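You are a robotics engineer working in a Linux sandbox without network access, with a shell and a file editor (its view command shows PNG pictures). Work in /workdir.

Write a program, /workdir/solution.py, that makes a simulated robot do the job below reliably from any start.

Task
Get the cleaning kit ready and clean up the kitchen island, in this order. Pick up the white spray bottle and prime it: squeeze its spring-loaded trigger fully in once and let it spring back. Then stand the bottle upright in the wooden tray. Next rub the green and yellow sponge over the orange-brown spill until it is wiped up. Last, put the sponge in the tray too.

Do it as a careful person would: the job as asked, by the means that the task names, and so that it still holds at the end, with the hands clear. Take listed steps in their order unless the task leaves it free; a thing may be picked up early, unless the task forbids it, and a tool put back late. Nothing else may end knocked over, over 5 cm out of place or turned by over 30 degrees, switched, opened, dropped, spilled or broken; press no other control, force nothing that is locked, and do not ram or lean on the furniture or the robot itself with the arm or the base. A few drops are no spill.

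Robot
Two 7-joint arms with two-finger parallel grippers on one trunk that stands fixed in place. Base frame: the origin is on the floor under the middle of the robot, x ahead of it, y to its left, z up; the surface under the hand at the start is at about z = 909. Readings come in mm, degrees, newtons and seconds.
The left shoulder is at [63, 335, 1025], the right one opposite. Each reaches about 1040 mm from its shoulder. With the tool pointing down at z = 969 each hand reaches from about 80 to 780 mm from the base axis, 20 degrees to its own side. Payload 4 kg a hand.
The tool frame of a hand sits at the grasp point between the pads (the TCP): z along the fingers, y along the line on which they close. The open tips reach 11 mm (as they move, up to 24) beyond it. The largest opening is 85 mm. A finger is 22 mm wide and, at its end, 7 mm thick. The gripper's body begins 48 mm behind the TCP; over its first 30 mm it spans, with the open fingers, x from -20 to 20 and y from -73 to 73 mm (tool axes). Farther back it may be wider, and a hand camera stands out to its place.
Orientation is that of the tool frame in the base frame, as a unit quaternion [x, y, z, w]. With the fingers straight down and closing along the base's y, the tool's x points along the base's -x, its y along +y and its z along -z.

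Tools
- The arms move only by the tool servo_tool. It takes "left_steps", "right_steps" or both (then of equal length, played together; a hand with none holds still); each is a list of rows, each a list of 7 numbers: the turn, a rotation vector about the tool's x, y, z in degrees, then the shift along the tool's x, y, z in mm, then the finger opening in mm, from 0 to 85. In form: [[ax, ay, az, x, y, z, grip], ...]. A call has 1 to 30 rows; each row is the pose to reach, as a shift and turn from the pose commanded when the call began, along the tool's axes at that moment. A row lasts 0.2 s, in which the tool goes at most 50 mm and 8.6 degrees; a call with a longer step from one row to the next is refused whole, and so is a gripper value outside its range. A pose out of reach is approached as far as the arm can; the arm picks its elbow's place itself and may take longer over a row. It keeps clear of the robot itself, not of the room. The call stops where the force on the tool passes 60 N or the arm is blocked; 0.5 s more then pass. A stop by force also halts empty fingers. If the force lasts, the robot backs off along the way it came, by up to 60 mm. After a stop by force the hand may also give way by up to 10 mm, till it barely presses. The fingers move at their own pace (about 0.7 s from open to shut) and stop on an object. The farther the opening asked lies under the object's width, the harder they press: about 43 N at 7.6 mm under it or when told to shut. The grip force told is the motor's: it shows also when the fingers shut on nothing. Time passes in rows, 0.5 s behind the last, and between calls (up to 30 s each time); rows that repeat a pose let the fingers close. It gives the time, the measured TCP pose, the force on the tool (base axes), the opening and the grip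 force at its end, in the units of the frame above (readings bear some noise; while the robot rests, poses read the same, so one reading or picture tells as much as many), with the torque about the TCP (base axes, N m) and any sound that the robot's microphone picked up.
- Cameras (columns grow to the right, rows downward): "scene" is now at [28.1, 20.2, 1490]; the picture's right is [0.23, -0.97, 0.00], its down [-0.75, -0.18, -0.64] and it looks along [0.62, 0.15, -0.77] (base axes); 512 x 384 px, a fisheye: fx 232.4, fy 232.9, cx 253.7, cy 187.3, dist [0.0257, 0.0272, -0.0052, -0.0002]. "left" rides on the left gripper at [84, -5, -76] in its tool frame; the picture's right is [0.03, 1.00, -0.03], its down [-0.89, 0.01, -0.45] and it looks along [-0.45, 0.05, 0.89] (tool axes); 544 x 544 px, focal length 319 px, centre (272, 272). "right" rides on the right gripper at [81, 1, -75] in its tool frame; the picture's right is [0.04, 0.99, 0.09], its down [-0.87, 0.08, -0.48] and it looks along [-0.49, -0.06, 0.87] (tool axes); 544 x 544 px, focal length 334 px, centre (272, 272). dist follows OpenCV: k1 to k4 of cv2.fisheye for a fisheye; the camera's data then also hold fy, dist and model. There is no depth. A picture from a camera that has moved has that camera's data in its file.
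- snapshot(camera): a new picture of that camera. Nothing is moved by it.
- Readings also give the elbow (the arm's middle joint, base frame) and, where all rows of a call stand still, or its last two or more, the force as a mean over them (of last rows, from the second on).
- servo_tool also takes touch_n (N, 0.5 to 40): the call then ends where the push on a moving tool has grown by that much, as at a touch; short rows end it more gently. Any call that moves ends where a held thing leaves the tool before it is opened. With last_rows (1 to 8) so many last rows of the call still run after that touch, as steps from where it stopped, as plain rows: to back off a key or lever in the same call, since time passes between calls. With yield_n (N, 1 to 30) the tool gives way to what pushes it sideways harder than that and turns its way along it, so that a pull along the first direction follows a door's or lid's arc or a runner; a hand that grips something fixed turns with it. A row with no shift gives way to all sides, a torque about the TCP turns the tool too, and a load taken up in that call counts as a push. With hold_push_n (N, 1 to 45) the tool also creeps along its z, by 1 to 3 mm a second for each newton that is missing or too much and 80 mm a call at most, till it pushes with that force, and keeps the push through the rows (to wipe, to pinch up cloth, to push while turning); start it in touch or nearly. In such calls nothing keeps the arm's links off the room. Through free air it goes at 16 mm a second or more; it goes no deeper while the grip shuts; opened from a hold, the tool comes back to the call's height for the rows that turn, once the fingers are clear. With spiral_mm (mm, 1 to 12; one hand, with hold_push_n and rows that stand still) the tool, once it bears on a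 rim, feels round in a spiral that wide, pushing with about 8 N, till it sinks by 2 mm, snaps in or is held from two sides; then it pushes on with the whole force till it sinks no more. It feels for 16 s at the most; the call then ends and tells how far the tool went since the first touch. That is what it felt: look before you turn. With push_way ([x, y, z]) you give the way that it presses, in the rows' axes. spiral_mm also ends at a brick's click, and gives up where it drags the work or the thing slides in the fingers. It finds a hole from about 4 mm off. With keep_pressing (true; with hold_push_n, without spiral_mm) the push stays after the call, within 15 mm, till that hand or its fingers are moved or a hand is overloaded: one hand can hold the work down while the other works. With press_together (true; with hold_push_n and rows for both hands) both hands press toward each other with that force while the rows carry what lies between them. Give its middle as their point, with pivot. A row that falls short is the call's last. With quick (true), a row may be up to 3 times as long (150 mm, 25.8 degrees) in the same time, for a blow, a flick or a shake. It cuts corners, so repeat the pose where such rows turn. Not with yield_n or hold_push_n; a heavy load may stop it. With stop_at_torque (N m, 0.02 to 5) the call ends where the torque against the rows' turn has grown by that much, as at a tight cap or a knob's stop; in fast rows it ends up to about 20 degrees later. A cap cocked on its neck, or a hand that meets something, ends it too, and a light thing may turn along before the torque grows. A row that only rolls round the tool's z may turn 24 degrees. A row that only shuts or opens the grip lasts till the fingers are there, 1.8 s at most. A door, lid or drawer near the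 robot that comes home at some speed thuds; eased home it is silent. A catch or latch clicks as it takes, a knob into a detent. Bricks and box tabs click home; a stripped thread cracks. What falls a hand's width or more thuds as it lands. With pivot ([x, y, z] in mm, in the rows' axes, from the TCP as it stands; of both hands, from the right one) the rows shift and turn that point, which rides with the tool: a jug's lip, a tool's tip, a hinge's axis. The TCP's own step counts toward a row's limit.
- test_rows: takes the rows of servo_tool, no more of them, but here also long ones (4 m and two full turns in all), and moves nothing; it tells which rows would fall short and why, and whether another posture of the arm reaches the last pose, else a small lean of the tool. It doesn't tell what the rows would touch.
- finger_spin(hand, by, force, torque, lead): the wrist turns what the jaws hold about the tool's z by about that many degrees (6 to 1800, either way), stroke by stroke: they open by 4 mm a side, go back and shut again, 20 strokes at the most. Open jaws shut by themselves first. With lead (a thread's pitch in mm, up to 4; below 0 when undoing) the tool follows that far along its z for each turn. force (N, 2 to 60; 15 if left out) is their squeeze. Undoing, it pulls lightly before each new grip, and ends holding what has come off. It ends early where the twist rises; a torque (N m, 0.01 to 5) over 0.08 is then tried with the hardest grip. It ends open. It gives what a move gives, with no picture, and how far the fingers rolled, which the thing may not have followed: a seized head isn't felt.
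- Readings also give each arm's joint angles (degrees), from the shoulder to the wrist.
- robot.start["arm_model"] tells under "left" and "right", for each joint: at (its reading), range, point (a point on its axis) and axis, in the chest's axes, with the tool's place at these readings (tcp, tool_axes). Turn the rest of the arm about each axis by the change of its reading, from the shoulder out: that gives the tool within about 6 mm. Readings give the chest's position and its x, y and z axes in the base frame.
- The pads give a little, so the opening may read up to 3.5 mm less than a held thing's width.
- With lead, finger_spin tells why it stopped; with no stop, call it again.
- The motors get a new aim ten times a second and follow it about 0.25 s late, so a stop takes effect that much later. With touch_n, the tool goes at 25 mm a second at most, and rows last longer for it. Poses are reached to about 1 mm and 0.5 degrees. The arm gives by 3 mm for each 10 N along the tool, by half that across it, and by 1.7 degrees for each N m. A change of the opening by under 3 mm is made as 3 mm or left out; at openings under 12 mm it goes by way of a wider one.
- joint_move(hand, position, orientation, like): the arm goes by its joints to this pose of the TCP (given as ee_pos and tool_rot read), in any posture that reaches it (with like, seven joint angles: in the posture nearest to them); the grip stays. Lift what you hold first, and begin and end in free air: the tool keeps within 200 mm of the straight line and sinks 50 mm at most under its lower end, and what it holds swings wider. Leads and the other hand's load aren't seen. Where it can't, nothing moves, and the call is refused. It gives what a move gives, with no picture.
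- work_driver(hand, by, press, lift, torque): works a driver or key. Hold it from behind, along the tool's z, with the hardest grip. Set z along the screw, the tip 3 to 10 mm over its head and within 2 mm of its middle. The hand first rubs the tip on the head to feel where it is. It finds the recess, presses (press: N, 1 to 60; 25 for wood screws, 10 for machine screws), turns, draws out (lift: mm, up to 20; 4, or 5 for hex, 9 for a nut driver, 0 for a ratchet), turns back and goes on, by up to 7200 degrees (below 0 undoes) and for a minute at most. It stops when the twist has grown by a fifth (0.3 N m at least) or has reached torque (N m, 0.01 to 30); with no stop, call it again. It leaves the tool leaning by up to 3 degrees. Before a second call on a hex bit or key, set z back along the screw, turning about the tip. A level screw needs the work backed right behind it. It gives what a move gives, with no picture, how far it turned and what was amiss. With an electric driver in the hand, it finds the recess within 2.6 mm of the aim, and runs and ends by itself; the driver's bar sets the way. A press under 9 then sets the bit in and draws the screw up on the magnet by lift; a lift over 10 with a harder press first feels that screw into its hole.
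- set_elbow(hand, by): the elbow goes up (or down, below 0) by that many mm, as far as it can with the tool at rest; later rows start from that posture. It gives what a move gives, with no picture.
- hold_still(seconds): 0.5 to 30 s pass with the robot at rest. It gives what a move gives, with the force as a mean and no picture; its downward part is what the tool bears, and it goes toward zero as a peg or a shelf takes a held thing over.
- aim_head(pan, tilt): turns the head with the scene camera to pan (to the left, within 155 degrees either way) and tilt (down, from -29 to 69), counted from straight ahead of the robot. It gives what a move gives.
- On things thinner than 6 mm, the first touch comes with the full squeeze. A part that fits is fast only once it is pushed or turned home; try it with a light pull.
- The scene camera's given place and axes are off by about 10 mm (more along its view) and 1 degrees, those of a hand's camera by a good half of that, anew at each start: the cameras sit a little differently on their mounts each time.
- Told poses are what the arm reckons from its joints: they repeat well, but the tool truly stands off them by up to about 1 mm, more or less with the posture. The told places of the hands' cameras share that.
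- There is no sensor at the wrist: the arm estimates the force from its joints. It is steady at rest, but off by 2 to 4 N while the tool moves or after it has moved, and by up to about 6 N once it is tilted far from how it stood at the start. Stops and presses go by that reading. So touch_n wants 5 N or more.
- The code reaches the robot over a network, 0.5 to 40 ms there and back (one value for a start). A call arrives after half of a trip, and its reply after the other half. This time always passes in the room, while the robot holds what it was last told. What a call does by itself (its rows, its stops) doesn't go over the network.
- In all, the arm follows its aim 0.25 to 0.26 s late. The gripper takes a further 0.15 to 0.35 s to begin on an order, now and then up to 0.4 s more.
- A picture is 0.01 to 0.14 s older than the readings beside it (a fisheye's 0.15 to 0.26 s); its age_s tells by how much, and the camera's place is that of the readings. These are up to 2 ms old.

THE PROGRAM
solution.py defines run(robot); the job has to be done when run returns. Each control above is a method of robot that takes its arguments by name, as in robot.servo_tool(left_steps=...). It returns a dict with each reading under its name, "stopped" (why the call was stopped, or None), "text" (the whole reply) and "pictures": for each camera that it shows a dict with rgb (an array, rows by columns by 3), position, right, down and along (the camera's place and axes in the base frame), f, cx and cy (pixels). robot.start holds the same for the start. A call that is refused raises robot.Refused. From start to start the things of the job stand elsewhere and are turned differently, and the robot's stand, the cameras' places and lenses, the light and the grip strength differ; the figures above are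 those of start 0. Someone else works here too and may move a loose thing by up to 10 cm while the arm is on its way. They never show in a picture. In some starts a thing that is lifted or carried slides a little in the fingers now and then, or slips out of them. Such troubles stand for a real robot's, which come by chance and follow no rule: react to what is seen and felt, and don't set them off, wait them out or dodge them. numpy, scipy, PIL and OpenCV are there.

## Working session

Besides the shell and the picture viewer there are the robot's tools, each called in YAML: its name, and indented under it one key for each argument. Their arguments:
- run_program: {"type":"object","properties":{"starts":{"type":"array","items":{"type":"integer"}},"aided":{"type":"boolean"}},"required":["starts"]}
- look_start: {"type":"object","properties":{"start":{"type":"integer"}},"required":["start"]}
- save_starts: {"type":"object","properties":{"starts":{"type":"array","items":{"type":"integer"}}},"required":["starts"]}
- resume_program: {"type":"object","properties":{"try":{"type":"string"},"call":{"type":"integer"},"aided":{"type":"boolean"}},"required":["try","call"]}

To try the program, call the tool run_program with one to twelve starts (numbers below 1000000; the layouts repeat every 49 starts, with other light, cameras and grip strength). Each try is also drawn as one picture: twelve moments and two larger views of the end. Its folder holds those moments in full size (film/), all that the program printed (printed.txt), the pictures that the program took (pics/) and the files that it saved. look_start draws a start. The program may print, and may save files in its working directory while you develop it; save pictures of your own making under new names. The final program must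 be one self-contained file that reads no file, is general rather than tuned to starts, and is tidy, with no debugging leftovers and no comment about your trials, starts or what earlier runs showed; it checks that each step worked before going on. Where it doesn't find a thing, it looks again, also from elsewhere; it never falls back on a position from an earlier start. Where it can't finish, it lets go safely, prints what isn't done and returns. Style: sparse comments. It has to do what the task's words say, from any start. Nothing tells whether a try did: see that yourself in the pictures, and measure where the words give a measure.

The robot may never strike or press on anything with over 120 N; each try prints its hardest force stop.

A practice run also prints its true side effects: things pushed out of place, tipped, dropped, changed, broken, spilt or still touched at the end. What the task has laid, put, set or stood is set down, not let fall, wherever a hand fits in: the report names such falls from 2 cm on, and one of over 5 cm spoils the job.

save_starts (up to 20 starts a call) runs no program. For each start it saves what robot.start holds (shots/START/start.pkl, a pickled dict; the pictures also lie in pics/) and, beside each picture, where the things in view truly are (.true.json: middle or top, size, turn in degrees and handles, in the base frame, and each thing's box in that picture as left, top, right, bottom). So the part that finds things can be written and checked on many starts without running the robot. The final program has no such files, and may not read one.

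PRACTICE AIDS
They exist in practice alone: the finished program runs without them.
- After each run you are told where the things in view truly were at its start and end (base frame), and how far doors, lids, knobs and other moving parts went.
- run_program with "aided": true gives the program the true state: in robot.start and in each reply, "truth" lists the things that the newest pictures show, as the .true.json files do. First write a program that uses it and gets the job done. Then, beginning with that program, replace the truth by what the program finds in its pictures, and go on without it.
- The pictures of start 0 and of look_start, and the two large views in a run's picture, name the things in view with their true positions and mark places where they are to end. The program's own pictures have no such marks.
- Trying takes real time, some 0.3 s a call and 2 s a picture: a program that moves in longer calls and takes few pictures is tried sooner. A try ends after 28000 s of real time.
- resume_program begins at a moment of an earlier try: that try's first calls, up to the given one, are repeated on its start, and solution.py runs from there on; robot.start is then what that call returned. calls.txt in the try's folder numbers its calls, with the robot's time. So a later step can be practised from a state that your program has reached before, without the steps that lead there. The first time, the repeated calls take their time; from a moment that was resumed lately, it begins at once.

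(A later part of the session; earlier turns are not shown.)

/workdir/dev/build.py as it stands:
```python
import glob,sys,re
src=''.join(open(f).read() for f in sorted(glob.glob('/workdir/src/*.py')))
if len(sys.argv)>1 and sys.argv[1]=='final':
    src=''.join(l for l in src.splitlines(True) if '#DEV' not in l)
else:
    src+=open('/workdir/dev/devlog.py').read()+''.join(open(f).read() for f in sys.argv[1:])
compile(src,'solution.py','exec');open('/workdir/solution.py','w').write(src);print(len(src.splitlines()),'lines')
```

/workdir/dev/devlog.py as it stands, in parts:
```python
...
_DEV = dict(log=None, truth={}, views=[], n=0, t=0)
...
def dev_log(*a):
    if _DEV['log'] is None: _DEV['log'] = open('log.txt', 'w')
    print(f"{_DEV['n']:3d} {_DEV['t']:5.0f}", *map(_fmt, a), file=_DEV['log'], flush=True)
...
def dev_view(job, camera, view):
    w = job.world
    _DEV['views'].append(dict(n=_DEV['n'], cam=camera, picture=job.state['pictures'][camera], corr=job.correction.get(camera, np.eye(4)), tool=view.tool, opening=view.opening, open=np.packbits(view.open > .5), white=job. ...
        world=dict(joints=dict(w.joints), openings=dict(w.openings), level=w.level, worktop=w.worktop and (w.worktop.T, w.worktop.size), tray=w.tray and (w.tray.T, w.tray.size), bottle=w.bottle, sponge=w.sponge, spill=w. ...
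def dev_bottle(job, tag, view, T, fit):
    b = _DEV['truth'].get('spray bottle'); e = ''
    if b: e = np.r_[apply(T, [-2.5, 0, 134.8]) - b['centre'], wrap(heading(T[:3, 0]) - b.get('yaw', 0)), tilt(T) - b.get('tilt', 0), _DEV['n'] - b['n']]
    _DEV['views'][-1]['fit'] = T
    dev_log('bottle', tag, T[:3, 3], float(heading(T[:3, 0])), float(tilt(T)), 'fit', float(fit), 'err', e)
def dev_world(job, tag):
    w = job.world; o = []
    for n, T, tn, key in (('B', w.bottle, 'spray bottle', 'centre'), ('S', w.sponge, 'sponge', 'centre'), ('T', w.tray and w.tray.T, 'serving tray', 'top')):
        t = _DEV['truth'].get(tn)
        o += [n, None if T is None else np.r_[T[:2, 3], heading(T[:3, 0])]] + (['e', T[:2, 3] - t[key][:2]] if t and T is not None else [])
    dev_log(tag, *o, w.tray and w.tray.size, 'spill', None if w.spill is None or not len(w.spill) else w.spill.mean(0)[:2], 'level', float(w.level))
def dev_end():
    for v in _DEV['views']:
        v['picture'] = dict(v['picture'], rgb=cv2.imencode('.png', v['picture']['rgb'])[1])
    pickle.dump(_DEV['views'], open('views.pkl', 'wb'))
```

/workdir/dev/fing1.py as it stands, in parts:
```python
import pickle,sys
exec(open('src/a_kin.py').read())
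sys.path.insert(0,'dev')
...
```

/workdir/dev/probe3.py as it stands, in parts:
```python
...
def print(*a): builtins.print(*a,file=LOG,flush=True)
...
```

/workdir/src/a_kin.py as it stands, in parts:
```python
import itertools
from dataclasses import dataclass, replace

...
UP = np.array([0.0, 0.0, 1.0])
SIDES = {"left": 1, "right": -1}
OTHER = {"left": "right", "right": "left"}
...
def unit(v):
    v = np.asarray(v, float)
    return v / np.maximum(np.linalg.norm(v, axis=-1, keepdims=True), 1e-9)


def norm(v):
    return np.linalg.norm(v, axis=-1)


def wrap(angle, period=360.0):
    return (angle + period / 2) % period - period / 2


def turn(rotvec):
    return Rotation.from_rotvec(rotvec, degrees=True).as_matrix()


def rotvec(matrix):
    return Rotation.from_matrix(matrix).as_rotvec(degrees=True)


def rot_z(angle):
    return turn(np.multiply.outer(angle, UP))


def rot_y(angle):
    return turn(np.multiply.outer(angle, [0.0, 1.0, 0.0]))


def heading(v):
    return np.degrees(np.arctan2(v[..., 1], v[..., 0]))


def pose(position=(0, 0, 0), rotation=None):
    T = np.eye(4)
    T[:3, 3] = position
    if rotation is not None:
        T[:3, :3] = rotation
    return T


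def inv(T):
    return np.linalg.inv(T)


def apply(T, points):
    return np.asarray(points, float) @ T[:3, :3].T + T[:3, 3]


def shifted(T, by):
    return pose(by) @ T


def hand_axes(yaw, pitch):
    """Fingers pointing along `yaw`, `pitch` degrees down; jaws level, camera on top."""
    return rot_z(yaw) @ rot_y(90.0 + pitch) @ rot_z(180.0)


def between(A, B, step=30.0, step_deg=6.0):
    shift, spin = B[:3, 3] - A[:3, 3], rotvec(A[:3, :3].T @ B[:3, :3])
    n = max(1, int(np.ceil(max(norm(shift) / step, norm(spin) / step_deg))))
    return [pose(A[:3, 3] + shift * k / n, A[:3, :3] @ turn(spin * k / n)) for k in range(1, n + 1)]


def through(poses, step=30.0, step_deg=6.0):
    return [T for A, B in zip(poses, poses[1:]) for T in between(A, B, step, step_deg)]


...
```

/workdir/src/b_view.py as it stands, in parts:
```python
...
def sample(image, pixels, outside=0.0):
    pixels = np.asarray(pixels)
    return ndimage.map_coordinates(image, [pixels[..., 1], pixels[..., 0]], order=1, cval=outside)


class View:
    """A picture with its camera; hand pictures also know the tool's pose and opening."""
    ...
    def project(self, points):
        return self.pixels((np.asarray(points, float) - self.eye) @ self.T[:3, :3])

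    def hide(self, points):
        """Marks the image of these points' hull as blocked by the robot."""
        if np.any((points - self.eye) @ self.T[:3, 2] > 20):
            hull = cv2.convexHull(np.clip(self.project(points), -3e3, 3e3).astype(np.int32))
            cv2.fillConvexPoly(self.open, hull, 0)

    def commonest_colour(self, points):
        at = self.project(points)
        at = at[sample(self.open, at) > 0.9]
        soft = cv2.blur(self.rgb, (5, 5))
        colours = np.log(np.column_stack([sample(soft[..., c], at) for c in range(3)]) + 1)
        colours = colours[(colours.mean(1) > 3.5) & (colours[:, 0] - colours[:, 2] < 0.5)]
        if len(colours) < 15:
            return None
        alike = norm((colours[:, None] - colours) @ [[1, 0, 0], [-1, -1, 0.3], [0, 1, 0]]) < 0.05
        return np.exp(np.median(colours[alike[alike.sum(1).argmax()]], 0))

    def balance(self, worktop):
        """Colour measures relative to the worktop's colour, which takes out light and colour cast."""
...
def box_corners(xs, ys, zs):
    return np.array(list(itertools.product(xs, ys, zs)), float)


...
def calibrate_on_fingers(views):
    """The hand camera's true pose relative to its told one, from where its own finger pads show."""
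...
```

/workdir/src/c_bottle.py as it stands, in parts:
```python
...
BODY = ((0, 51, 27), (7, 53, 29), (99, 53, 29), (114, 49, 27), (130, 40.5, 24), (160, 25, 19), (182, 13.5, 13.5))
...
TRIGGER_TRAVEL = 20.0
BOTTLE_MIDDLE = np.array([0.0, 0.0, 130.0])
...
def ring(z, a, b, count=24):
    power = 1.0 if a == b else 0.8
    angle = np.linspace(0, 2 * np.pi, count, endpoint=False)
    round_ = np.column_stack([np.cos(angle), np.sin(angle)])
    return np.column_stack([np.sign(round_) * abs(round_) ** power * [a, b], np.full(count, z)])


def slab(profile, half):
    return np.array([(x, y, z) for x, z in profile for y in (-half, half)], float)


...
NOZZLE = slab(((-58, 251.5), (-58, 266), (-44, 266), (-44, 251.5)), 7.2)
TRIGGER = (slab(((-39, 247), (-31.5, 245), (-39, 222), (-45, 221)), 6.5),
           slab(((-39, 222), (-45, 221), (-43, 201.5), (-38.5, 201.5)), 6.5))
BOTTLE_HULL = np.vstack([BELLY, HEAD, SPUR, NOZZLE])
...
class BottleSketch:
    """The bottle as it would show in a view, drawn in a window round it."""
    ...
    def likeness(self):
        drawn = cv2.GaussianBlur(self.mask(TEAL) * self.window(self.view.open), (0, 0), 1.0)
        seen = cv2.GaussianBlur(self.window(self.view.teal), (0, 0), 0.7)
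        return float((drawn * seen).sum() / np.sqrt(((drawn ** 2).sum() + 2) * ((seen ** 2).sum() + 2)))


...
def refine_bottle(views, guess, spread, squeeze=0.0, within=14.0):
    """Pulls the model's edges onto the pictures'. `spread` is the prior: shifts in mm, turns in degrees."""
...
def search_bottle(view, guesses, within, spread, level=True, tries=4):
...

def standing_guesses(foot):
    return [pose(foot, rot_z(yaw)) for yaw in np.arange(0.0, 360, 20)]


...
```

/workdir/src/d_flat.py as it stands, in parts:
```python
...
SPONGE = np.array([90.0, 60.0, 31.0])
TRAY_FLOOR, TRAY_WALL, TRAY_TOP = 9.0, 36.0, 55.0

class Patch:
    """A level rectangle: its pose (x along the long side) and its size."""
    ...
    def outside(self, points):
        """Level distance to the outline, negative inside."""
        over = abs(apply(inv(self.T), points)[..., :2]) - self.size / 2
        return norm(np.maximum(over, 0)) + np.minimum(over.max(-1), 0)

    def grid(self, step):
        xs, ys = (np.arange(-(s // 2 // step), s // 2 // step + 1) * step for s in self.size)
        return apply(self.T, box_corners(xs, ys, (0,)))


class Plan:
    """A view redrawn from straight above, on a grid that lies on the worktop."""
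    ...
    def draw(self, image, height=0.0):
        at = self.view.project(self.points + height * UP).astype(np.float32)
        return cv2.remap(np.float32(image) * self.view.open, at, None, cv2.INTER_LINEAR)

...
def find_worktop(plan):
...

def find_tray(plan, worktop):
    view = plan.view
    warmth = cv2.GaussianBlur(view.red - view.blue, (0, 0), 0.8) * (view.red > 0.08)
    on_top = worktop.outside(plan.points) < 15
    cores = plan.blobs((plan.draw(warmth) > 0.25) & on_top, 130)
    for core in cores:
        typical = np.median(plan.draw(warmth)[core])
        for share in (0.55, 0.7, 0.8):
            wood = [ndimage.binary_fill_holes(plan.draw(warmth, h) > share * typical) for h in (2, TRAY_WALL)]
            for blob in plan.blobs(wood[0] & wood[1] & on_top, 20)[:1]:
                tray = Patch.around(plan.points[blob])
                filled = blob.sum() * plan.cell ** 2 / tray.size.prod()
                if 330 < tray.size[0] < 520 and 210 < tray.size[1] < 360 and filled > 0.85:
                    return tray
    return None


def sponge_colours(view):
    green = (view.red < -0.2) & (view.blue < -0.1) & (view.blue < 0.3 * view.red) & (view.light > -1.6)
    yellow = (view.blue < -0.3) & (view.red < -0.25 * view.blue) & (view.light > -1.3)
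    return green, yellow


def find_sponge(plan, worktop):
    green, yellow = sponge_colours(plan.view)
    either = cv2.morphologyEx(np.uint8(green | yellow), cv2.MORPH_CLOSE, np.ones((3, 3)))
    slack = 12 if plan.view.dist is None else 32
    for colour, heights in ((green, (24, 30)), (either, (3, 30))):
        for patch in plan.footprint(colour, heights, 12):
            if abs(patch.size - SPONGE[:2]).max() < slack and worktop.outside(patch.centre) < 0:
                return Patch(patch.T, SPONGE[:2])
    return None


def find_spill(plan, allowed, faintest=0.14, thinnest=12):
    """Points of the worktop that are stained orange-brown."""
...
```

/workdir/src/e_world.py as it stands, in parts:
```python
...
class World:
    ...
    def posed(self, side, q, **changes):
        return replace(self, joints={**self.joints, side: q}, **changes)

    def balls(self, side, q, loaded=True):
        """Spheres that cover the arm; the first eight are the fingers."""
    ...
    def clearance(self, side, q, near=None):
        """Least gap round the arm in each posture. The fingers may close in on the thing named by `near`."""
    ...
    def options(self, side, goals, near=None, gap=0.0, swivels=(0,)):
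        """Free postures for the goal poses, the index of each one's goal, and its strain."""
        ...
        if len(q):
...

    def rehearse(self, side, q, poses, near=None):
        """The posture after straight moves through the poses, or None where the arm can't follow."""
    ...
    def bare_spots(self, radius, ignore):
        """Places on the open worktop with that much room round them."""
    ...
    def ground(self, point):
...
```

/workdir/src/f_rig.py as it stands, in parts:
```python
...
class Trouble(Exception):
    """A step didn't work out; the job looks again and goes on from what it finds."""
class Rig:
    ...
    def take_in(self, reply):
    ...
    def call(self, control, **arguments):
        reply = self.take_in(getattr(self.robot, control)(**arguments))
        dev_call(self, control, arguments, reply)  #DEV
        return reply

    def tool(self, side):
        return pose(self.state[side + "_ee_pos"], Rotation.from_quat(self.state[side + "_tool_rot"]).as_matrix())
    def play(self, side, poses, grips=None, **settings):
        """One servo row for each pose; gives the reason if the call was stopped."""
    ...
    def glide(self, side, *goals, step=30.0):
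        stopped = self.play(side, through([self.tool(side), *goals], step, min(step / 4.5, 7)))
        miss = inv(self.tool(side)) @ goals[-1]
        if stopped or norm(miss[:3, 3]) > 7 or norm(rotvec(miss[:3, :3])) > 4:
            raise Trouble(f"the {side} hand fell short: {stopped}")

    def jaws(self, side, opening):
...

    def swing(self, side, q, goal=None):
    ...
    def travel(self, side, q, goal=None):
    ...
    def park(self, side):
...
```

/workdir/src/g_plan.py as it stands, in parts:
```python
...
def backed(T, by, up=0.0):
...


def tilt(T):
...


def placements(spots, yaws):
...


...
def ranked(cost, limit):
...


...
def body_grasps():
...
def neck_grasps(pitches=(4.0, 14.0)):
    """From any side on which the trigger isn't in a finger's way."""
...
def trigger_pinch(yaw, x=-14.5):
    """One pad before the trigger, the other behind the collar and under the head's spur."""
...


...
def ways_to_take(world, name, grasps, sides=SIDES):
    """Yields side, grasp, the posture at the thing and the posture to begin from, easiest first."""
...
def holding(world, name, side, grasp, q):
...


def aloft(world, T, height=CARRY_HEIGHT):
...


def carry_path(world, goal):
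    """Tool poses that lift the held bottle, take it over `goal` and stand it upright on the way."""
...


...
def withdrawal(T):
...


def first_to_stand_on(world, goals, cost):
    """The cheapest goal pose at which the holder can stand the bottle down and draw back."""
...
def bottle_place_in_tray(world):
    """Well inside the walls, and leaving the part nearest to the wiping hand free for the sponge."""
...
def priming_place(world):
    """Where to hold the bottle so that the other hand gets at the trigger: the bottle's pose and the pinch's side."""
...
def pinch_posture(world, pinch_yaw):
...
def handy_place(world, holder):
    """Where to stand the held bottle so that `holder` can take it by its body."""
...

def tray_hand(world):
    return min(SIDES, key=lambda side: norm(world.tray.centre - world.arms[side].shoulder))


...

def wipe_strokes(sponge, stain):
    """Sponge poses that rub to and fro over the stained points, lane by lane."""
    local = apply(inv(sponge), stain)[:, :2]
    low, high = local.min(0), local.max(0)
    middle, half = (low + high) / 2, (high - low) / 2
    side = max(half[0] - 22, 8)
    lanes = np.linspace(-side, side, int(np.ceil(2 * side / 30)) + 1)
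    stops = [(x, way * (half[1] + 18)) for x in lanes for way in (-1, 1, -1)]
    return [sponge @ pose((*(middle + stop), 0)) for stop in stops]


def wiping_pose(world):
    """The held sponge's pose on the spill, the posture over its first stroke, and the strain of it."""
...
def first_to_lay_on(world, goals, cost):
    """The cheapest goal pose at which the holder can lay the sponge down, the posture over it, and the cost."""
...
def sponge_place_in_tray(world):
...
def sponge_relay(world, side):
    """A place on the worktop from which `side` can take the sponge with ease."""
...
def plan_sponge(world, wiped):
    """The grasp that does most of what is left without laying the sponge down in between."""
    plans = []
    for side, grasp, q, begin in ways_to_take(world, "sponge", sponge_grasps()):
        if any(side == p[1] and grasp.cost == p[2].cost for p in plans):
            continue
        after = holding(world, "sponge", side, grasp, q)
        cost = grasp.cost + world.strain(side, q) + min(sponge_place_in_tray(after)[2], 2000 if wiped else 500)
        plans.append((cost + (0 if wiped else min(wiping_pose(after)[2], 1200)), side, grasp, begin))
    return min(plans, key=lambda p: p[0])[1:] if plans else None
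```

```bash
cd /workdir && cp -r src dev/src_v1 && python3 - <<'E'
def sub(f,a,b):
    s=open(f).read(); assert s.count(a)==1,(f,a,s.count(a)); open(f,'w').write(s.replace(a,b))
sub('src/c_bottle.py',"""(slab(((-39, 247), (-31.5, 245), (-39, 222), (-45, 221)), 6.5),
           slab(((-39, 222), (-45, 221), (-43, 201.5), (-38.5, 201.5)), 6.5))""","""(slab(((-39, 247), (-31.5, 245), (-40, 222), (-46, 221.5)), 6.5),
           slab(((-40, 222), (-46, 221.5), (-44.6, 202), (-40, 201.5)), 6.5))""")
sub('src/c_bottle.py',"""def standing_guesses(foot):""","""def trigger_angle(view, guess):
    fits = [refine_bottle([view], guess, (4, 4, 4, 2, 2, 2), squeeze, 8) for squeeze in (0.0, TRIGGER_TRAVEL)]
    T = max(fits, key=lambda fit: fit[1])[0]
    return max(np.arange(-2.0, TRIGGER_TRAVEL + 4), key=lambda angle: BottleSketch(view, T, angle).likeness())


def standing_guesses(foot):""")
sub('src/d_flat.py',"""def find_tray(plan, worktop):
    view = plan.view
    warmth = cv2.GaussianBlur(view.red - view.blue, (0, 0), 0.8) * (view.red > 0.08)
""","""def woodiness(view):
    return cv2.GaussianBlur(view.red - view.blue, (0, 0), 0.8) * (view.red > 0.08)


def find_tray(plan, worktop):
    warmth = woodiness(plan.view)
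""")
sub('src/d_flat.py',"""def sponge_colours(view):""","""def track_tray(view, tray, worktop):
    \"\"\"Where the known tray now is, in a view that may show only parts of it.\"\"\"
    plan, warmth = Plan(view, tray.centre, 420, 4), woodiness(view)
    typical = np.percentile(plan.draw(warmth)[tray.outside(plan.points) < 0], 85)
    wood = np.minimum(*(plan.draw(np.where(warmth > 0.5 * typical, 1.0, -0.5), h) for h in (2, TRAY_WALL)))
    wood *= worktop.outside(plan.points) < 0
    window = plan.points[35:-35, 35:-35]
    best, placed = -np.inf, tray.T
    for spin in np.arange(-30.0, 31, 2):
        T = tray.T @ pose(rotation=rot_z(spin))
        match = cv2.matchTemplate(wood, np.float32(Patch(T, tray.size).outside(window) < 0), cv2.TM_CCORR)
        shifts = (np.dstack(np.indices(match.shape)) - 35) * plan.cell
        match -= 1.5 * norm(shifts) + 3 * abs(spin)
        if match.max() > best:
            best, placed = match.max(), shifted(T, [*shifts.reshape(-1, 2)[match.argmax()], 0])
    return placed


def sponge_colours(view):""")
sub('src/f_rig.py',"""        reply = self.take_in(getattr(self.robot, control)(**arguments))
""","""        try:
            reply = self.take_in(getattr(self.robot, control)(**arguments))
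        except self.robot.Refused as refusal:
            raise Trouble(f"{control} was refused: {refusal}") from None
""")
sub('src/f_rig.py',"""        stopped = self.play(side, through([self.tool(side), *goals], step, min(step / 4.5, 7)))
        miss = inv(self.tool(side)) @ goals[-1]
        if stopped or norm(miss[:3, 3]) > 7 or norm(rotvec(miss[:3, :3])) > 4:
            raise Trouble(f"the {side} hand fell short: {stopped}")
""","""        for path in (goals, goals[-1:]):
            stopped = self.play(side, through([self.tool(side), *path], step, min(step / 4.5, 7)))
            if stopped or not alike(self.tool(side), goals[-1], 20, 6):
                break
            if alike(self.tool(side), goals[-1], 5, 3):
                return
        raise Trouble(f"the {side} hand fell short: {stopped or 'out of reach'}")
""")
sub('src/a_kin.py',"""def hand_axes(yaw, pitch):""","""def alike(A, B, shift, spin):
    return norm(A[:3, 3] - B[:3, 3]) < shift and norm(rotvec(A[:3, :3].T @ B[:3, :3])) < spin


def hand_axes(yaw, pitch):""")
sub('src/b_view.py',"""        alike = norm((colours""","""        close = norm((colours""")
sub('src/b_view.py',"colours[alike[alike.sum(1).argmax()]]","colours[close[close.sum(1).argmax()]]")
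s=open('src/h_job.py').read()
E
cat > src/h_eyes.py <<'E'


# ---------------------------------------------------------------- looking

class Eyes(Rig):
    GOOD_FIT = 0.6

    def __init__(self, robot):
        super().__init__(robot)
        self.correction, self.white = {}, {}
        self.level_spread = 12.0
        self.tray_watch = None

    def snap(self, camera):
        world, picture = self.world, self.call("snapshot", camera=camera)["pictures"][camera]
        if camera in SIDES:
            view = View(picture, self.correction.get(camera, np.eye(4)), self.tool(camera), world.openings[camera])
        else:
            view = View(picture)
        circle = ring(0, 1, 1, 12) @ view.T[:3, :3].T
        for side in set(SIDES) - {camera}:
            centres, radii = world.balls(side, world.joints[side], loaded=False)
            for centre, radius in zip(centres[0], radii):
                if (centre - view.eye) @ view.T[:3, 2] > 20:
                    view.hide(centre + radius * circle)
        if world.worktop is None:
            bare = box_corners(np.arange(450, 1100, 35), np.arange(-600, 600, 35), (world.level,))
        else:
            bare = world.worktop.grid(25)
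            bare = bare[world.worktop.outside(bare) < -60]
        if world.tray is not None:
            bare = bare[world.tray.outside(bare) > 50]
        white, before = view.commonest_colour(bare), self.white.get(camera)
        if white is not None and (before is None or np.ptp(np.log(white / before)) < 0.06):
            self.white[camera] = white
        view.balance(self.white.get(camera, np.median(view.rgb, (0, 1))))
        dev_view(self, camera, view)  #DEV
        return view

    def head_view(self, pan, down=45.0):
        self.call("aim_head", pan=float(pan), tilt=down)
        return self.snap("scene")

    def look_at(self, sides, target, distance, pitches, raised=5.0, aside=0):
        """Brings a hand's camera to where it sees `target`, `raised` degrees above the picture's middle."""
        world, choices = self.world, []
        for side in sides:
            alone = world if world.holder else world.posed(OTHER[side], self.PARKED)
            out = heading(target - world.arms[side].shoulder)
            goals, costs = [], []
            for swerve, pitch, farther in itertools.product(range(-60, 61, 20), pitches, (1, 1.2, 1.5, 2)):
                line = hand_axes(out + swerve, float(pitch))[:, 2]
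                camera = pose(target - distance * farther * line, hand_axes(out + swerve, pitch + raised) @ rot_z(90.0))
                goals.append(camera @ inv(self.mount[side]))
                costs.append(abs(swerve - aside) * (2 if aside else 0.5) + 3 * abs(pitch - pitches[0]) + 300 * farther)
            postures, index, strain = alone.options(side, goals, gap=50)
            cost = np.array(costs)[index] + 0.3 * strain + 0.3 * abs(postures - world.joints[side]).max(1)
            choices += [(cost[k], side, postures[k], goals[index[k]]) for k in ranked(cost, 1)]
        if not choices:
            raise Trouble("no place to look from")
        _, side, q, goal = min(choices, key=lambda choice: choice[0])
        if not world.holder:
            self.park(OTHER[side])
        self.travel(side, q, goal)
        if side not in self.correction:
            self.calibrate(side)
        return side, self.snap(side)

    def calibrate(self, side):
        views = []
        for opening in (25, 60, 85):
            self.jaws(side, opening)
            views.append(self.snap(side))
        correction, agreement = calibrate_on_fingers(views)
        dev_log("calibrated", side, correction[:3, 3], rotvec(correction[:3, :3]), agreement)  #DEV
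        if agreement > 0.6:
            self.correction[side] = correction

    def ready_cameras(self, target):
        for side, aside in itertools.product(SIDES, (0, 40, -40)):
            if side not in self.correction:
                self.look_at([side], target, 400, (55, 45, 65, 35), aside=aside)
        if len(self.correction) < 2:
            raise Trouble("a hand's camera doesn't see its fingers")

    def spot_missing(self, view):
        world = self.world
        plan = Plan(view, (800, 0, world.level), (700, 1500), 4)
        if world.worktop is None and view.tool is None:
            world.worktop = find_worktop(plan)
        if world.worktop is None:
            return
        world.tray = world.tray or find_tray(plan, world.worktop)
        if world.sponge is None:
            world.sponge = find_sponge(plan, world.worktop)
        if world.bottle is None:
            world.bottle = self.spot_bottle(view)
        if world.spill is None and world.tray is not None:
            world.spill = next(iter(find_spill(plan, self.bare_in(plan, 40), thinnest=30)), None)

    def survey(self, *needed):
        """Rough places of what isn't known: from the head first, then from the hands above the worktop."""
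        world = self.world

        def missing(names):
            return [name for name in names if getattr(world, name) is None]

        if not missing(needed):
            return
        for side in SIDES:
            self.park(side)
        for pan in (0, -30, 30):
            if missing(("tray", "bottle", "sponge", "spill")):
                self.spot_missing(self.head_view(pan))
        for y in (0, -450, 450):
            if missing(needed):
                self.spot_missing(self.look_at(SIDES, np.array([680, y, world.level]), 600, (55, 45, 65), 12.0)[1])
        dev_world(self, "survey")  #DEV
        if missing(needed):
            raise Trouble(f"the {missing(needed)[0]} isn't in sight")

    def outlines(self, margin):
        """Hulls of the bottle and the sponge, grown by a margin."""
        things = ((self.world.sponge, SPONGE_HULL), (self.world.bottle, BOTTLE_HULL))
        return [apply(T, hull + margin * unit(hull - hull.mean(0))) for T, hull in things if T is not None]

    def bare_in(self, plan, margin):
        """Where a plan shows the worktop itself."""
        world, view = self.world, copy.copy(plan.view)
        view.open = view.open.copy()
        tray = apply(world.tray.T, box_corners(*np.outer(world.tray.size + margin, (-0.5, 0.5)), (0, TRAY_TOP)))
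        for hull in [tray] + self.outlines(margin / 2):
            view.hide(hull)
        return ((plan.draw(view.open) > 0.5) & (world.worktop.outside(plan.points) < -20)
                & (world.tray.outside(plan.points) > margin))

    def spot_bottle(self, view):
        """Searches a whole picture for the bottle, standing or lying."""
        world = self.world
        teal = cv2.GaussianBlur(view.teal, (0, 0), 5 if view.dist is not None else 15)
        plan = Plan(view, (800, 0, world.level), (700, 1400), 10)
        on_top = world.worktop.outside(plan.points) < 0
        best, score = None, self.GOOD_FIT - 0.15
        for heights, guesses in (((60, 220, 235), standing_guesses), ((30, 55), lying_guesses)):
            evidence = sum(np.sqrt(abs(plan.draw(teal, h))) for h in heights) * on_top
            foot = plan.points.reshape(-1, 3)[evidence.argmax()].copy()
            foot[2] = world.ground(foot)
            T, fit = search_bottle(view, guesses(foot), 150, (30, 30, 3, 0.1, 0.1, 20))
            dev_log("spot", T[:3, 3], fit)  #DEV
            if fit > score:
                best, score = T, fit
            if score > 0.7:
                break
        return best

    def bottle_in(self, view):
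        """The best fit of a standing or a lying bottle near its known place."""
        middle = apply(self.world.bottle, BOTTLE_MIDDLE)
        under, fits = np.r_[middle[:2], self.world.ground(middle)], []
        for guesses, rise, lean in ((standing_guesses, 0, 0.1), (lying_guesses, 8, 8)):
            fits.append(search_bottle(view, guesses(under), 170, (30, 30, self.level_spread + rise, lean, lean, 20)))
            if fits[0][1] > 0.75:
                break
        return max(fits, key=lambda fit: fit[1])

    def study_bottle(self):
        world = self.world
        self.survey("bottle")
        for aside, pitches in ((0, (35, 45, 55, 25)), (40, (45, 35, 55)), (-40, (45, 35, 55))):
            steeper = 25 * (tilt(world.bottle) > 30)
            middle = apply(world.bottle, BOTTLE_MIDDLE)
            side, view = self.look_at(SIDES, middle, 340, np.add(pitches, steeper), aside=aside)
            T, fit = self.bottle_in(view)
            dev_bottle(self, "study", view, T, fit)  #DEV
            if fit > self.GOOD_FIT and side in self.correction:
                world.bottle = T
                if tilt(T) < 5:
                    self.note_level(T[2, 3] - world.ground(T[:3, 3]), 3.0)
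                return
        world.bottle = None
        raise Trouble("the bottle isn't where it seemed to be")

    def note_level(self, higher, spread):
        gain = self.level_spread ** 2 / (self.level_spread ** 2 + spread ** 2)
        self.world.level += gain * higher
        self.level_spread = max(self.level_spread * np.sqrt(1 - gain), 2.0)

    def study_tray(self):
        world = self.world
        self.survey("tray")
        found = None
        for distance, pitches in ((520, (65, 55, 45)), (600, (55, 45, 65))):
            _, view = self.look_at([tray_hand(world)], world.tray.centre, distance, pitches, raised=12.0)
            tray = find_tray(Plan(view, (*world.tray.centre[:2], world.level), 420, 3), world.worktop)
            if tray is not None:
                world.tray = found = tray
                rim = apply(tray.T, box_corners(*np.outer(tray.size / 2 + 8, (-1, 0, 1)), (TRAY_WALL,)))
                if sample(view.open, view.project(rim)).mean() > 0.75:
                    break
        dev_world(self, "tray")  #DEV
        if found is None:
            world.tray = None
            raise Trouble("the tray isn't where it seemed to be")
        pan = heading(found.centre)
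        self.tray_watch = pan, self.tray_from_head(pan, found.T)

    def tray_from_head(self, pan, before):
        view = self.head_view(pan)
        for hull in self.outlines(10):
            view.hide(hull)
        return track_tray(view, Patch(before, self.world.tray.size), self.world.worktop)

    def tray_has_moved(self):
        """Compares with an earlier head picture, so that the head camera's own error drops out."""
        world, (pan, before) = self.world, self.tray_watch
        now = self.tray_from_head(pan, before)
        dev_log("tray watch", now[:2, 3] - before[:2, 3], float(wrap(heading(now[:3, 0]) - heading(before[:3, 0]))))  #DEV
        dev_load(self)  #DEV
        if alike(now, before, 15, 5):
            return False
        world.tray, self.tray_watch = Patch(now @ inv(before) @ world.tray.T, world.tray.size), (pan, now)
        return True

    def sponge_in(self, view):
        """The sponge near its known place, turned the way that is nearer to its known heading."""
        world = self.world
        at = world.sponge[:3, 3]
        for _ in range(2):
            T = find_sponge(Plan(view, (*at[:2], world.ground(at)), 220, 1.2), world.worktop)
            if T is None:
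                return None
            if world.ground(T[:3, 3]) == world.ground(at):
                break
            at = T[:3, 3]
        return T if T[:3, 0] @ world.sponge[:3, 0] > 0 else T @ pose(rotation=rot_z(180.0))

    def study_sponge(self):
        world = self.world
        self.survey("sponge")
        for distance, aside in ((300, 0), (420, 40), (420, -40)):
            _, view = self.look_at(SIDES, world.sponge[:3, 3], distance, (70, 60, 80, 50), 10.0, aside)
            found = self.sponge_in(view)
            if found is not None:
                world.sponge = found
                dev_world(self, "sponge")  #DEV
                return
        world.sponge = None
        raise Trouble("the sponge isn't where it seemed to be")

    def stain_near(self, sides, area):
        """Stained points of the worktop round these points, from a view that shows all of them."""
        middle = np.r_[area.mean(0)[:2], self.world.level]
        for distance, aside in ((320, 0), (400, 40), (400, -40)):
            _, view = self.look_at(sides, middle, distance, (70, 60, 80, 50), 18.0, aside)
            plan = Plan(view, middle, 150, 1.5)
            bare = self.bare_in(plan, 16)
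            stain = np.vstack([np.zeros((0, 3))] + find_spill(plan, bare, thinnest=4))
            cells = (np.vstack([area, stain]) - plan.points[0, 0])[:, 1::-1] / plan.cell
            shown = sample(np.float32(ndimage.binary_erosion(bare, iterations=2)), cells).mean()
            dev_log("stain", len(stain), float(shown))  #DEV
            if shown > 0.97:
                return stain
        raise Trouble("the place of the spill isn't in full view")

    def study_spill(self):
        world = self.world
        self.survey("spill")
        rough, world.spill = world.spill, None
        stain = self.stain_near(SIDES, rough.mean(0, keepdims=True))
        if not len(stain):
            raise Trouble("the spill isn't where it seemed to be")
        world.spill = stain
E
cat > src/i_job.py <<'E'


# ---------------------------------------------------------------- the job

class Job(Eyes):
    SPONGE_GRIP = 40.0
    WIPE_PUSH = 7.0
    MOST_SETBACKS = 14

    def __init__(self, robot):
        super().__init__(robot)
        self.primed = self.bottle_stowed = self.wiped = self.sponge_stowed = False
        self.unfolded = self.finished = False
        self.whole_spill = None
        self.gape = dict.fromkeys(SIDES, 85.0)
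        self.held_width = 0.0
        self.fumbles = self.wipes = 0

    # ---- holding and letting go

    def close_on(self, name, side, grasp, grip):
        world = self.world
        self.held_width = self.jaws(side, grip)
        if not grasp.widths[0] < self.held_width < grasp.widths[1] or not self.grips(side):
            raise Trouble(f"the fingers missed the {name}")
        world.holder, world.grasp = side, inv(getattr(world, name)) @ self.tool(side)
        self.fumbles = 0

    def grips(self, side):
        return self.world.openings[side] > 12 and self.state[side + "_gripper_force"] > 2

    def check_hold(self):
        world = self.world
        if not self.grips(world.holder) or abs(world.openings[world.holder] - self.held_width) > 7:
            self.fumbles += 2
            raise Trouble(f"the {world.held} has slipped")

    def reach_for(self, name, side, grasp, begin):
        world = self.world
        world.held, self.gape[side] = name, grasp.opening
        self.park(OTHER[side])
        self.travel(side, begin, getattr(world, name) @ grasp.approach[0])
        if grasp.opening != self.grip[side]:
            self.jaws(side, grasp.opening)

    def lower(self, goal, beyond):
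        """Lowers the held thing until it touches; gives how far above `goal` that was."""
        world = self.world
        side, tool = world.holder, goal @ world.grasp
        near, deep = shifted(tool, 10 * UP), shifted(tool, -beyond * UP)
        path = [T for T in between(self.tool(side), near, 5) + between(near, deep, 2) if T[2, 3] < self.tool(side)[2, 3]]
        if path:
            self.play(side, path, touch_n=7 if world.held == "bottle" else 5)
        dev_log("lowered", self.tool(side)[:3, 3] - tool[:3, 3])  #DEV
        return self.tool(side)[2, 3] - tool[2, 3]

    def draw_back(self, side):
        """Opens the fingers and takes the hand away from what it was at."""
        world = self.world
        if self.grip[side] < self.gape[side]:
            self.jaws(side, self.gape[side])
        if world.holder == side:
            world.holder = None
        tool, q = self.tool(side), world.joints[side]
        if world.clearance(side, q)[0] < 25:
            up, back = [shifted(tool, 95 * UP)], withdrawal(tool)
            ways = [up, back] if world.held == "sponge" else [back, [backed(tool, 115)], back[:1], up]
            free = (way for way in ways if world.rehearse(side, q, [tool] + way, world.held) is not None)
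            self.glide(side, *next(free, [backed(tool, 70)]), step=15)
        self.gape[side] = 85.0
        if self.grip[side] < 85:
            self.jaws(side, 85)

    def put_aside(self):
        """Sets the held thing down at the nearest free place."""
        world = self.world
        goal, begin = resting_place(world)
        if begin is not None:
            self.travel(world.holder, begin, shifted(goal @ world.grasp, 95 * UP))
        elif world.held == "bottle" and not alike(goal, world.bottle, 15, 10):
            self.glide(world.holder, *carry_path(world, goal), step=20)
        self.lower(goal, 8)
        self.draw_back(world.holder)

    def recover(self):
        """Frees the hands after a setback; a sound hold is kept for one more try."""
        world = self.world
        holder = world.holder
        for side in SIDES:
            if side != holder:
                self.draw_back(side)
        if holder is None:
            return
        self.jaws(holder, self.grip[holder])
        self.fumbles += 1
        if not self.grips(holder):
            self.draw_back(holder)
            self.park(holder)
            setattr(world, world.held, None)
        elif self.fumbles > 1 or abs(world.openings[holder] - self.held_width) > 7:
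            self.park(OTHER[holder])
            self.put_aside()

    # ---- the bottle

    def bottle_is_home(self):
        world = self.world
        return tilt(world.bottle) < 5 and world.tray.outside(apply(world.bottle, ring(*BODY[0]))).max() < -8

    def take_bottle(self):
        world = self.world
        self.study_bottle()
        self.bottle_stowed = self.primed and self.bottle_is_home()
        if self.bottle_stowed:
            return
        self.ready_cameras(apply(world.bottle, BOTTLE_MIDDLE))
        side, grasp, begin = plan_bottle(world, self.primed)
        dev_log("plan", side, grasp.T[:3, 3], grasp.T[:3, 2], begin)  #DEV
        self.reach_for("bottle", side, grasp, begin)
        lean = 0.1 if tilt(world.bottle) < 10 else 4
        for step in grasp.approach[1:] + [grasp.T]:
            view = self.snap(side)
            T, fit = refine_bottle([view], world.bottle, (4, 4, self.level_spread, lean, lean, 2))
            dev_bottle(self, "approach", view, T, fit)  #DEV
            if fit < self.GOOD_FIT or not alike(T @ step, world.bottle @ step, 14, 8):
                raise Trouble("the bottle has moved")
            world.bottle = T
            self.glide(side, T @ step, step=15)
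        self.close_on("bottle", side, grasp, 0)

    def refit_bottle(self, view):
        """Measures how the bottle sits in the holding hand."""
        world = self.world
        guesses = [world.bottle @ world.grasp @ pose(rotation=rot_y(lean)) @ inv(world.grasp)
                   for lean in (0.0, -8.0, 8.0, -16.0, 16.0)]
        T, fit = search_bottle(view, guesses, 40, (6, 6, 6, 3, 3, 3), level=False, tries=2)
        dev_bottle(self, "refit", view, T, fit)  #DEV
        if fit < self.GOOD_FIT:
            raise Trouble("the bottle doesn't sit in the hand as it did")
        world.bottle, world.grasp = T, inv(T) @ self.tool(world.holder)

    def carry_bottle(self, goal):
        self.glide(self.world.holder, *carry_path(self.world, goal), step=20)
        self.check_hold()

    def right_bottle(self):
        world = self.world
        path = righting(world)[0]
        if path is None:
            raise Trouble("no room to raise the bottle")
        self.glide(world.holder, *path, step=15)
        self.check_hold()
        self.refit_bottle(self.snap(world.holder))

    def prime(self, place, pinch_yaw):
        world = self.world
        helper, pinch = OTHER[world.holder], trigger_pinch(pinch_yaw)
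        self.carry_bottle(place)
        begin = pinch_posture(world, pinch_yaw)
        if begin is None:
            raise Trouble("the trigger is out of reach")
        self.travel(helper, begin, backed(world.bottle @ pinch, 120, 15))
        for step in (backed(pinch, 50), pinch, pinch):
            self.refit_bottle(self.snap(helper))
            self.check_hold()
            self.glide(helper, world.bottle @ step, step=12)
        stroke = [world.bottle @ trigger_pinch(pinch_yaw, x) for x in (-14.5, -14, -13, -11.5, -10, -9, -9, -9, -9)]
        openings = [66, 62, 58, 54, 50, 40, 35, 35, 35]
        self.jaws(helper, openings[0])
        self.play(helper, stroke, openings)
        self.primed = clicked = "click" in self.state["text"]
        pressed = trigger_angle(self.snap(helper), world.bottle)
        self.primed = clicked or (pressed > TRIGGER_TRAVEL - 3 and 49 < world.openings[helper] < 54)
        self.play(helper, stroke[5::-1] + stroke[:1], [54, 58, 62, 68, 85, 85, 85])
        rest = trigger_angle(self.snap(helper), world.bottle)
        dev_log("trigger", clicked, pressed, rest)  #DEV
        self.glide(helper, backed(stroke[0], 60), backed(stroke[0], 120, 15), step=20)
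        if not self.primed:
            raise Trouble("the trigger didn't go fully in")
        if rest > 6 and trigger_angle(self.snap(helper), world.bottle) > 6:
            print("The trigger doesn't seem to have sprung back.")

    def handle_bottle(self):
        world = self.world
        side = world.holder
        self.park(OTHER[side])
        if tilt(world.bottle) > 45:
            return self.right_bottle()
        if not self.primed and world.grasp[2, 3] < BOTTLE_MIDDLE[2]:
            after, pinch_yaw = priming_place(world)
            if after is not None:
                return self.prime(after.bottle, pinch_yaw)
        goal = bottle_place_in_tray(world) if self.primed else None
        goal = handy_place(world, tray_hand(world))[0] if goal is None else goal
        if goal is None:
            raise Trouble("no place to stand the bottle")
        self.carry_bottle(goal)
        if self.tray_has_moved():
            return
        early = self.lower(goal, 12)
        self.check_hold()
        if not -10 < early < 7:
            self.carry_bottle(goal)
            self.refit_bottle(self.look_at([OTHER[side]], apply(world.bottle, BOTTLE_MIDDLE), 380, (25, 35, 15, 45))[1])
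            raise Trouble("the bottle didn't touch down where it should")
        self.draw_back(side)

    # ---- the sponge

    def sponge_is_home(self):
        return self.world.tray.outside(apply(self.world.sponge, SPONGE_HULL)).max() < -8

    def take_sponge(self):
        world = self.world
        if self.whole_spill is None:
            self.study_spill()
            self.whole_spill = world.spill
        self.study_sponge()
        self.sponge_stowed = self.wiped and self.sponge_is_home()
        if self.sponge_stowed:
            return
        side, grasp, begin = plan_sponge(world, self.wiped)
        dev_log("plan", side, grasp.T[:3, 3], grasp.T[:3, 2], begin)  #DEV
        self.reach_for("sponge", side, grasp, begin)
        for step in grasp.approach[1:] + [grasp.T]:
            T = self.sponge_in(self.snap(side))
            dev_log("sponge approach", None if T is None else T[:3, 3] - world.sponge[:3, 3])  #DEV
            if T is None or not alike(T, world.sponge, 15, 8):
                raise Trouble("the sponge has moved")
            world.sponge = T
            self.glide(side, T @ step, step=15)
        self.close_on("sponge", side, grasp, self.SPONGE_GRIP)
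        self.gape[side] = 76.0

    def lift_sponge(self):
        world = self.world
        rise = world.level + 70 - world.sponge[2, 3]
        if rise > 10:
            self.glide(world.holder, shifted(self.tool(world.holder), rise * UP), step=20)
        self.check_hold()

    def wipe(self, on_spill, begin):
        world = self.world
        side = world.holder
        tools = [T @ world.grasp for T in wipe_strokes(on_spill, world.spill)]
        self.travel(side, begin, shifted(tools[0], 70 * UP))
        self.glide(side, shifted(tools[0], 15 * UP), step=15)
        self.check_hold()
        push = float(np.clip(self.WIPE_PUSH + self.state[side + "_contact_force"][2], 4, 12))
        self.glide(side, shifted(tools[0], 2 * UP), step=5)
        stopped = self.play(side, tools[:1] * 5 + through(tools, 20), hold_push_n=push, push_way=(-tools[0][2, :3]).tolist())
        if stopped:
            raise Trouble(f"the wiping was stopped: {stopped}")
        self.lift_sponge()
        left = self.stain_near([side], self.whole_spill)
        self.wiped = not len(left)
        self.wipes += 1
        if not self.wiped:
            world.spill = left
            if self.wipes > 2:
                raise Trouble("the spill doesn't come off")

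    def handle_sponge(self):
        world = self.world
        side = world.holder
        self.lift_sponge()
        goal, begin, _ = sponge_place_in_tray(world) if self.wiped else wiping_pose(world)
        if goal is not None and not self.wiped:
            return self.wipe(goal, begin)
        if goal is None:
            goal, begin, _ = sponge_relay(world, nearest_hand(world, world.tray.centre if self.wiped else world.spill[0]))
        if goal is None:
            raise Trouble("no place to lay the sponge")
        self.travel(side, begin, shifted(goal @ world.grasp, 95 * UP))
        self.check_hold()
        if self.tray_has_moved():
            return
        if self.lower(goal, 5) > 6 and self.lower(goal, 5) > 18:
            raise Trouble("the sponge didn't touch down where it should")
        self.draw_back(side)

    # ---- the order of things

    def unfold(self):
        for side in SIDES:
            self.swing(side, np.r_[self.world.joints[side][0], self.PARKED[1:]])
        self.unfolded = True

    def finish(self):
        self.study_bottle()
        for side in SIDES:
            self.park(side)
        if self.tray_has_moved():
            self.bottle_stowed = self.sponge_stowed = False
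        else:
            self.finished = self.bottle_stowed = self.bottle_is_home()

    def next_step(self):
        world = self.world
        if not self.unfolded:
            return self.unfold
        if self.tray_watch is None:
            return self.study_tray
        if world.holder:
            return self.handle_bottle if world.held == "bottle" else self.handle_sponge
        if not self.bottle_stowed:
            return self.take_bottle
        return self.finish if self.sponge_stowed else self.take_sponge

    def attempt(self, step):
        dev_log("STEP", step.__name__)  #DEV
        try:
            step()
        except Trouble as trouble:
            print(f"Setback: {trouble}")
            dev_trouble(self, trouble)  #DEV
            return False
        return True

    def work(self):
        setbacks = 0
        for _ in range(80):
            if self.finished or setbacks > self.MOST_SETBACKS:
                break
            if not self.attempt(self.next_step()):
                setbacks += 1
                any(self.attempt(self.recover) for _ in range(3))
        if self.world.holder and not self.attempt(self.put_aside):
            self.attempt(self.recover)

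    def report(self):
        steps = (("priming the bottle", self.primed), ("standing the bottle in the tray", self.bottle_stowed),
                 ("wiping up the spill", self.wiped), ("putting the sponge in the tray", self.sponge_stowed))
        left = [name for name, done in steps if not done]
        print("Not done: " + ", ".join(left) + "." if left else "All done.")


def run(robot):
    job = Job(robot)
    dev_begin(job)  #DEV
    job.work()
    job.report()
E
rm src/h_job.py
python3 - <<'E'
def sub(f,a,b):
    s=open(f).read(); assert s.count(a)==1,(f,a,s.count(a)); open(f,'w').write(s.replace(a,b))
sub('src/a_kin.py',"import itertools\n","import copy\nimport itertools\n")
sub('src/d_flat.py',"return Patch(patch.T, SPONGE[:2])","return patch.T")
sub('src/d_flat.py',"TRAY_FLOOR, TRAY_WALL, TRAY_TOP =","SPONGE_HULL = box_corners((-0.5, 0.5), (-0.5, 0.5), (0, 1)) * SPONGE\nTRAY_FLOOR, TRAY_WALL, TRAY_TOP =")
s=open('src/g_plan.py').read()
a=s.index('def tray_hand(world)');b=s.index('def wipe_strokes')
s=s[:a]+'''def nearest_hand(world, point):
    return min(SIDES, key=lambda side: norm(point - world.arms[side].shoulder))


def tray_hand(world):
    return nearest_hand(world, world.tray.centre)


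def righting(world):
    """Tool poses that raise a lying bottle about the edge of its foot, and the world after them."""
    side, T = world.holder, world.bottle
    foot = apply(T, ring(*BODY[0]))
    pivot, axis = foot[foot[:, 2].argmin()], unit(np.cross(T[:3, 2], UP)) * tilt(T)
    for spin in sorted(np.arange(-180.0, 181, 30), key=abs):
        bottles = [pose(pivot, rot_z(spin * s) @ turn(axis * s)) @ shifted(T, -pivot) for s in np.linspace(0, 1, 16)]
        bottles.append(aloft(world, bottles[-1]))
        path = [B @ world.grasp for B in bottles]
        q = world.rehearse(side, world.joints[side], path, "bottle")
        if q is not None:
            return path[1:], world.posed(side, q, bottle=bottles[-1])
    return None, None


def plan_bottle(world, primed):
    """A grasp that serves all the way to the tray, or else one to stand the bottle at a handier place."""
    upright = tilt(world.bottle) < 10
    direct = body_grasps() + (neck_grasps() if primed else [])
    for side, grasp, q, begin in itertools.islice(ways_to_take(world, "bottle", direct), 8 * upright):
        after = holding(world, "bottle", side, grasp, q)
        after = after if primed else priming_place(after)[0]
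        if after and bottle_place_in_tray(after) is not None:
            return side, grasp, begin
    plans = []
    for side, grasp, q, begin in ways_to_take(world, "bottle", neck_grasps()):
        if any(side == p[1] and abs(begin - p[3]).max() < 25 for p in plans):
            continue
        after = holding(world, "bottle", side, grasp, q)
        after = after if upright else righting(after)[1]
        cost = handy_place(after, tray_hand(world))[1] if after else np.inf
        plans.append((cost + grasp.cost + world.strain(side, q), side, grasp, begin))
        if len(plans) >= (8 if min(p[0] for p in plans) < 500 else 20):
            break
    if not plans or not np.isfinite(min(p[0] for p in plans)):
        raise Trouble("no way to take the bottle")
    return min(plans, key=lambda p: p[0])[1:]


'''+s[b:]
s=s.replace("""    return min(plans, key=lambda p: p[0])[1:] if plans else None
""","""    if not plans:
        raise Trouble("no way to take the sponge")
    return min(plans, key=lambda p: p[0])[1:]


def resting_place(world):
    \"\"\"The nearest free place for the held thing, or else the one under it; for the sponge also the posture over it.\"\"\"
    T = getattr(world, world.held)
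    goals = placements(world.bare_spots(75, world.held), heading(T[:3, 0]) + np.arange(-90, 91, 30))
    cost = norm(goals[:, :3, 3] - T[:3, 3])
    if world.held == "sponge":
        goal, begin, _ = first_to_lay_on(world, goals, cost)
    else:
        goal, begin = first_to_stand_on(world, goals, cost)[0], None
    under = pose([*T[:2, 3], world.ground(T[:3, 3])], rot_z(heading(T[:3, 0])))
    return under if goal is None else goal, begin
""")
open('src/g_plan.py','w').write(s)
s=open('dev/devlog.py').read()
s+='''
def dev_load(job):
    w = job.world
    if not w.holder: return
    t = _DEV['truth'].get('spray bottle' if w.held == 'bottle' else 'sponge')
    if t and t['n'] == _DEV['n']:
        T = getattr(w, w.held); e = np.array(t['centre']) - apply(T, [-2.5, 0, 134.8] if w.held == 'bottle' else [0, 0, 15.5])
        dev_log('load true-assumed', e, 'yaw', float(wrap(t.get('yaw', 0) - heading(T[:3, 0]), 180)), 'tilt', t.get('tilt'), 'SLID' if norm(e) > 7 else '')
def dev_trouble(job, trouble):
    dev_log('TROUBLE', trouble)
    if 'truth' in job.robot.start:
        job.snap('scene'); dev_load(job)
        dev_log('truth', [(k, t['centre'], t.get('yaw'), t.get('tilt')) for k, t in _DEV['truth'].items() if k in ('spray bottle', 'sponge')])
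def dev_begin(job):
    work = job.work
    def wrapped():
        try: work()
        finally: dev_log('END', job.primed, job.bottle_stowed, job.wiped, job.sponge_stowed, job.finished); dev_end()
    job.work = wrapped
'''
open('dev/devlog.py','w').write(s)
E
python3 dev/build.py
```

```text
1878 lines
```

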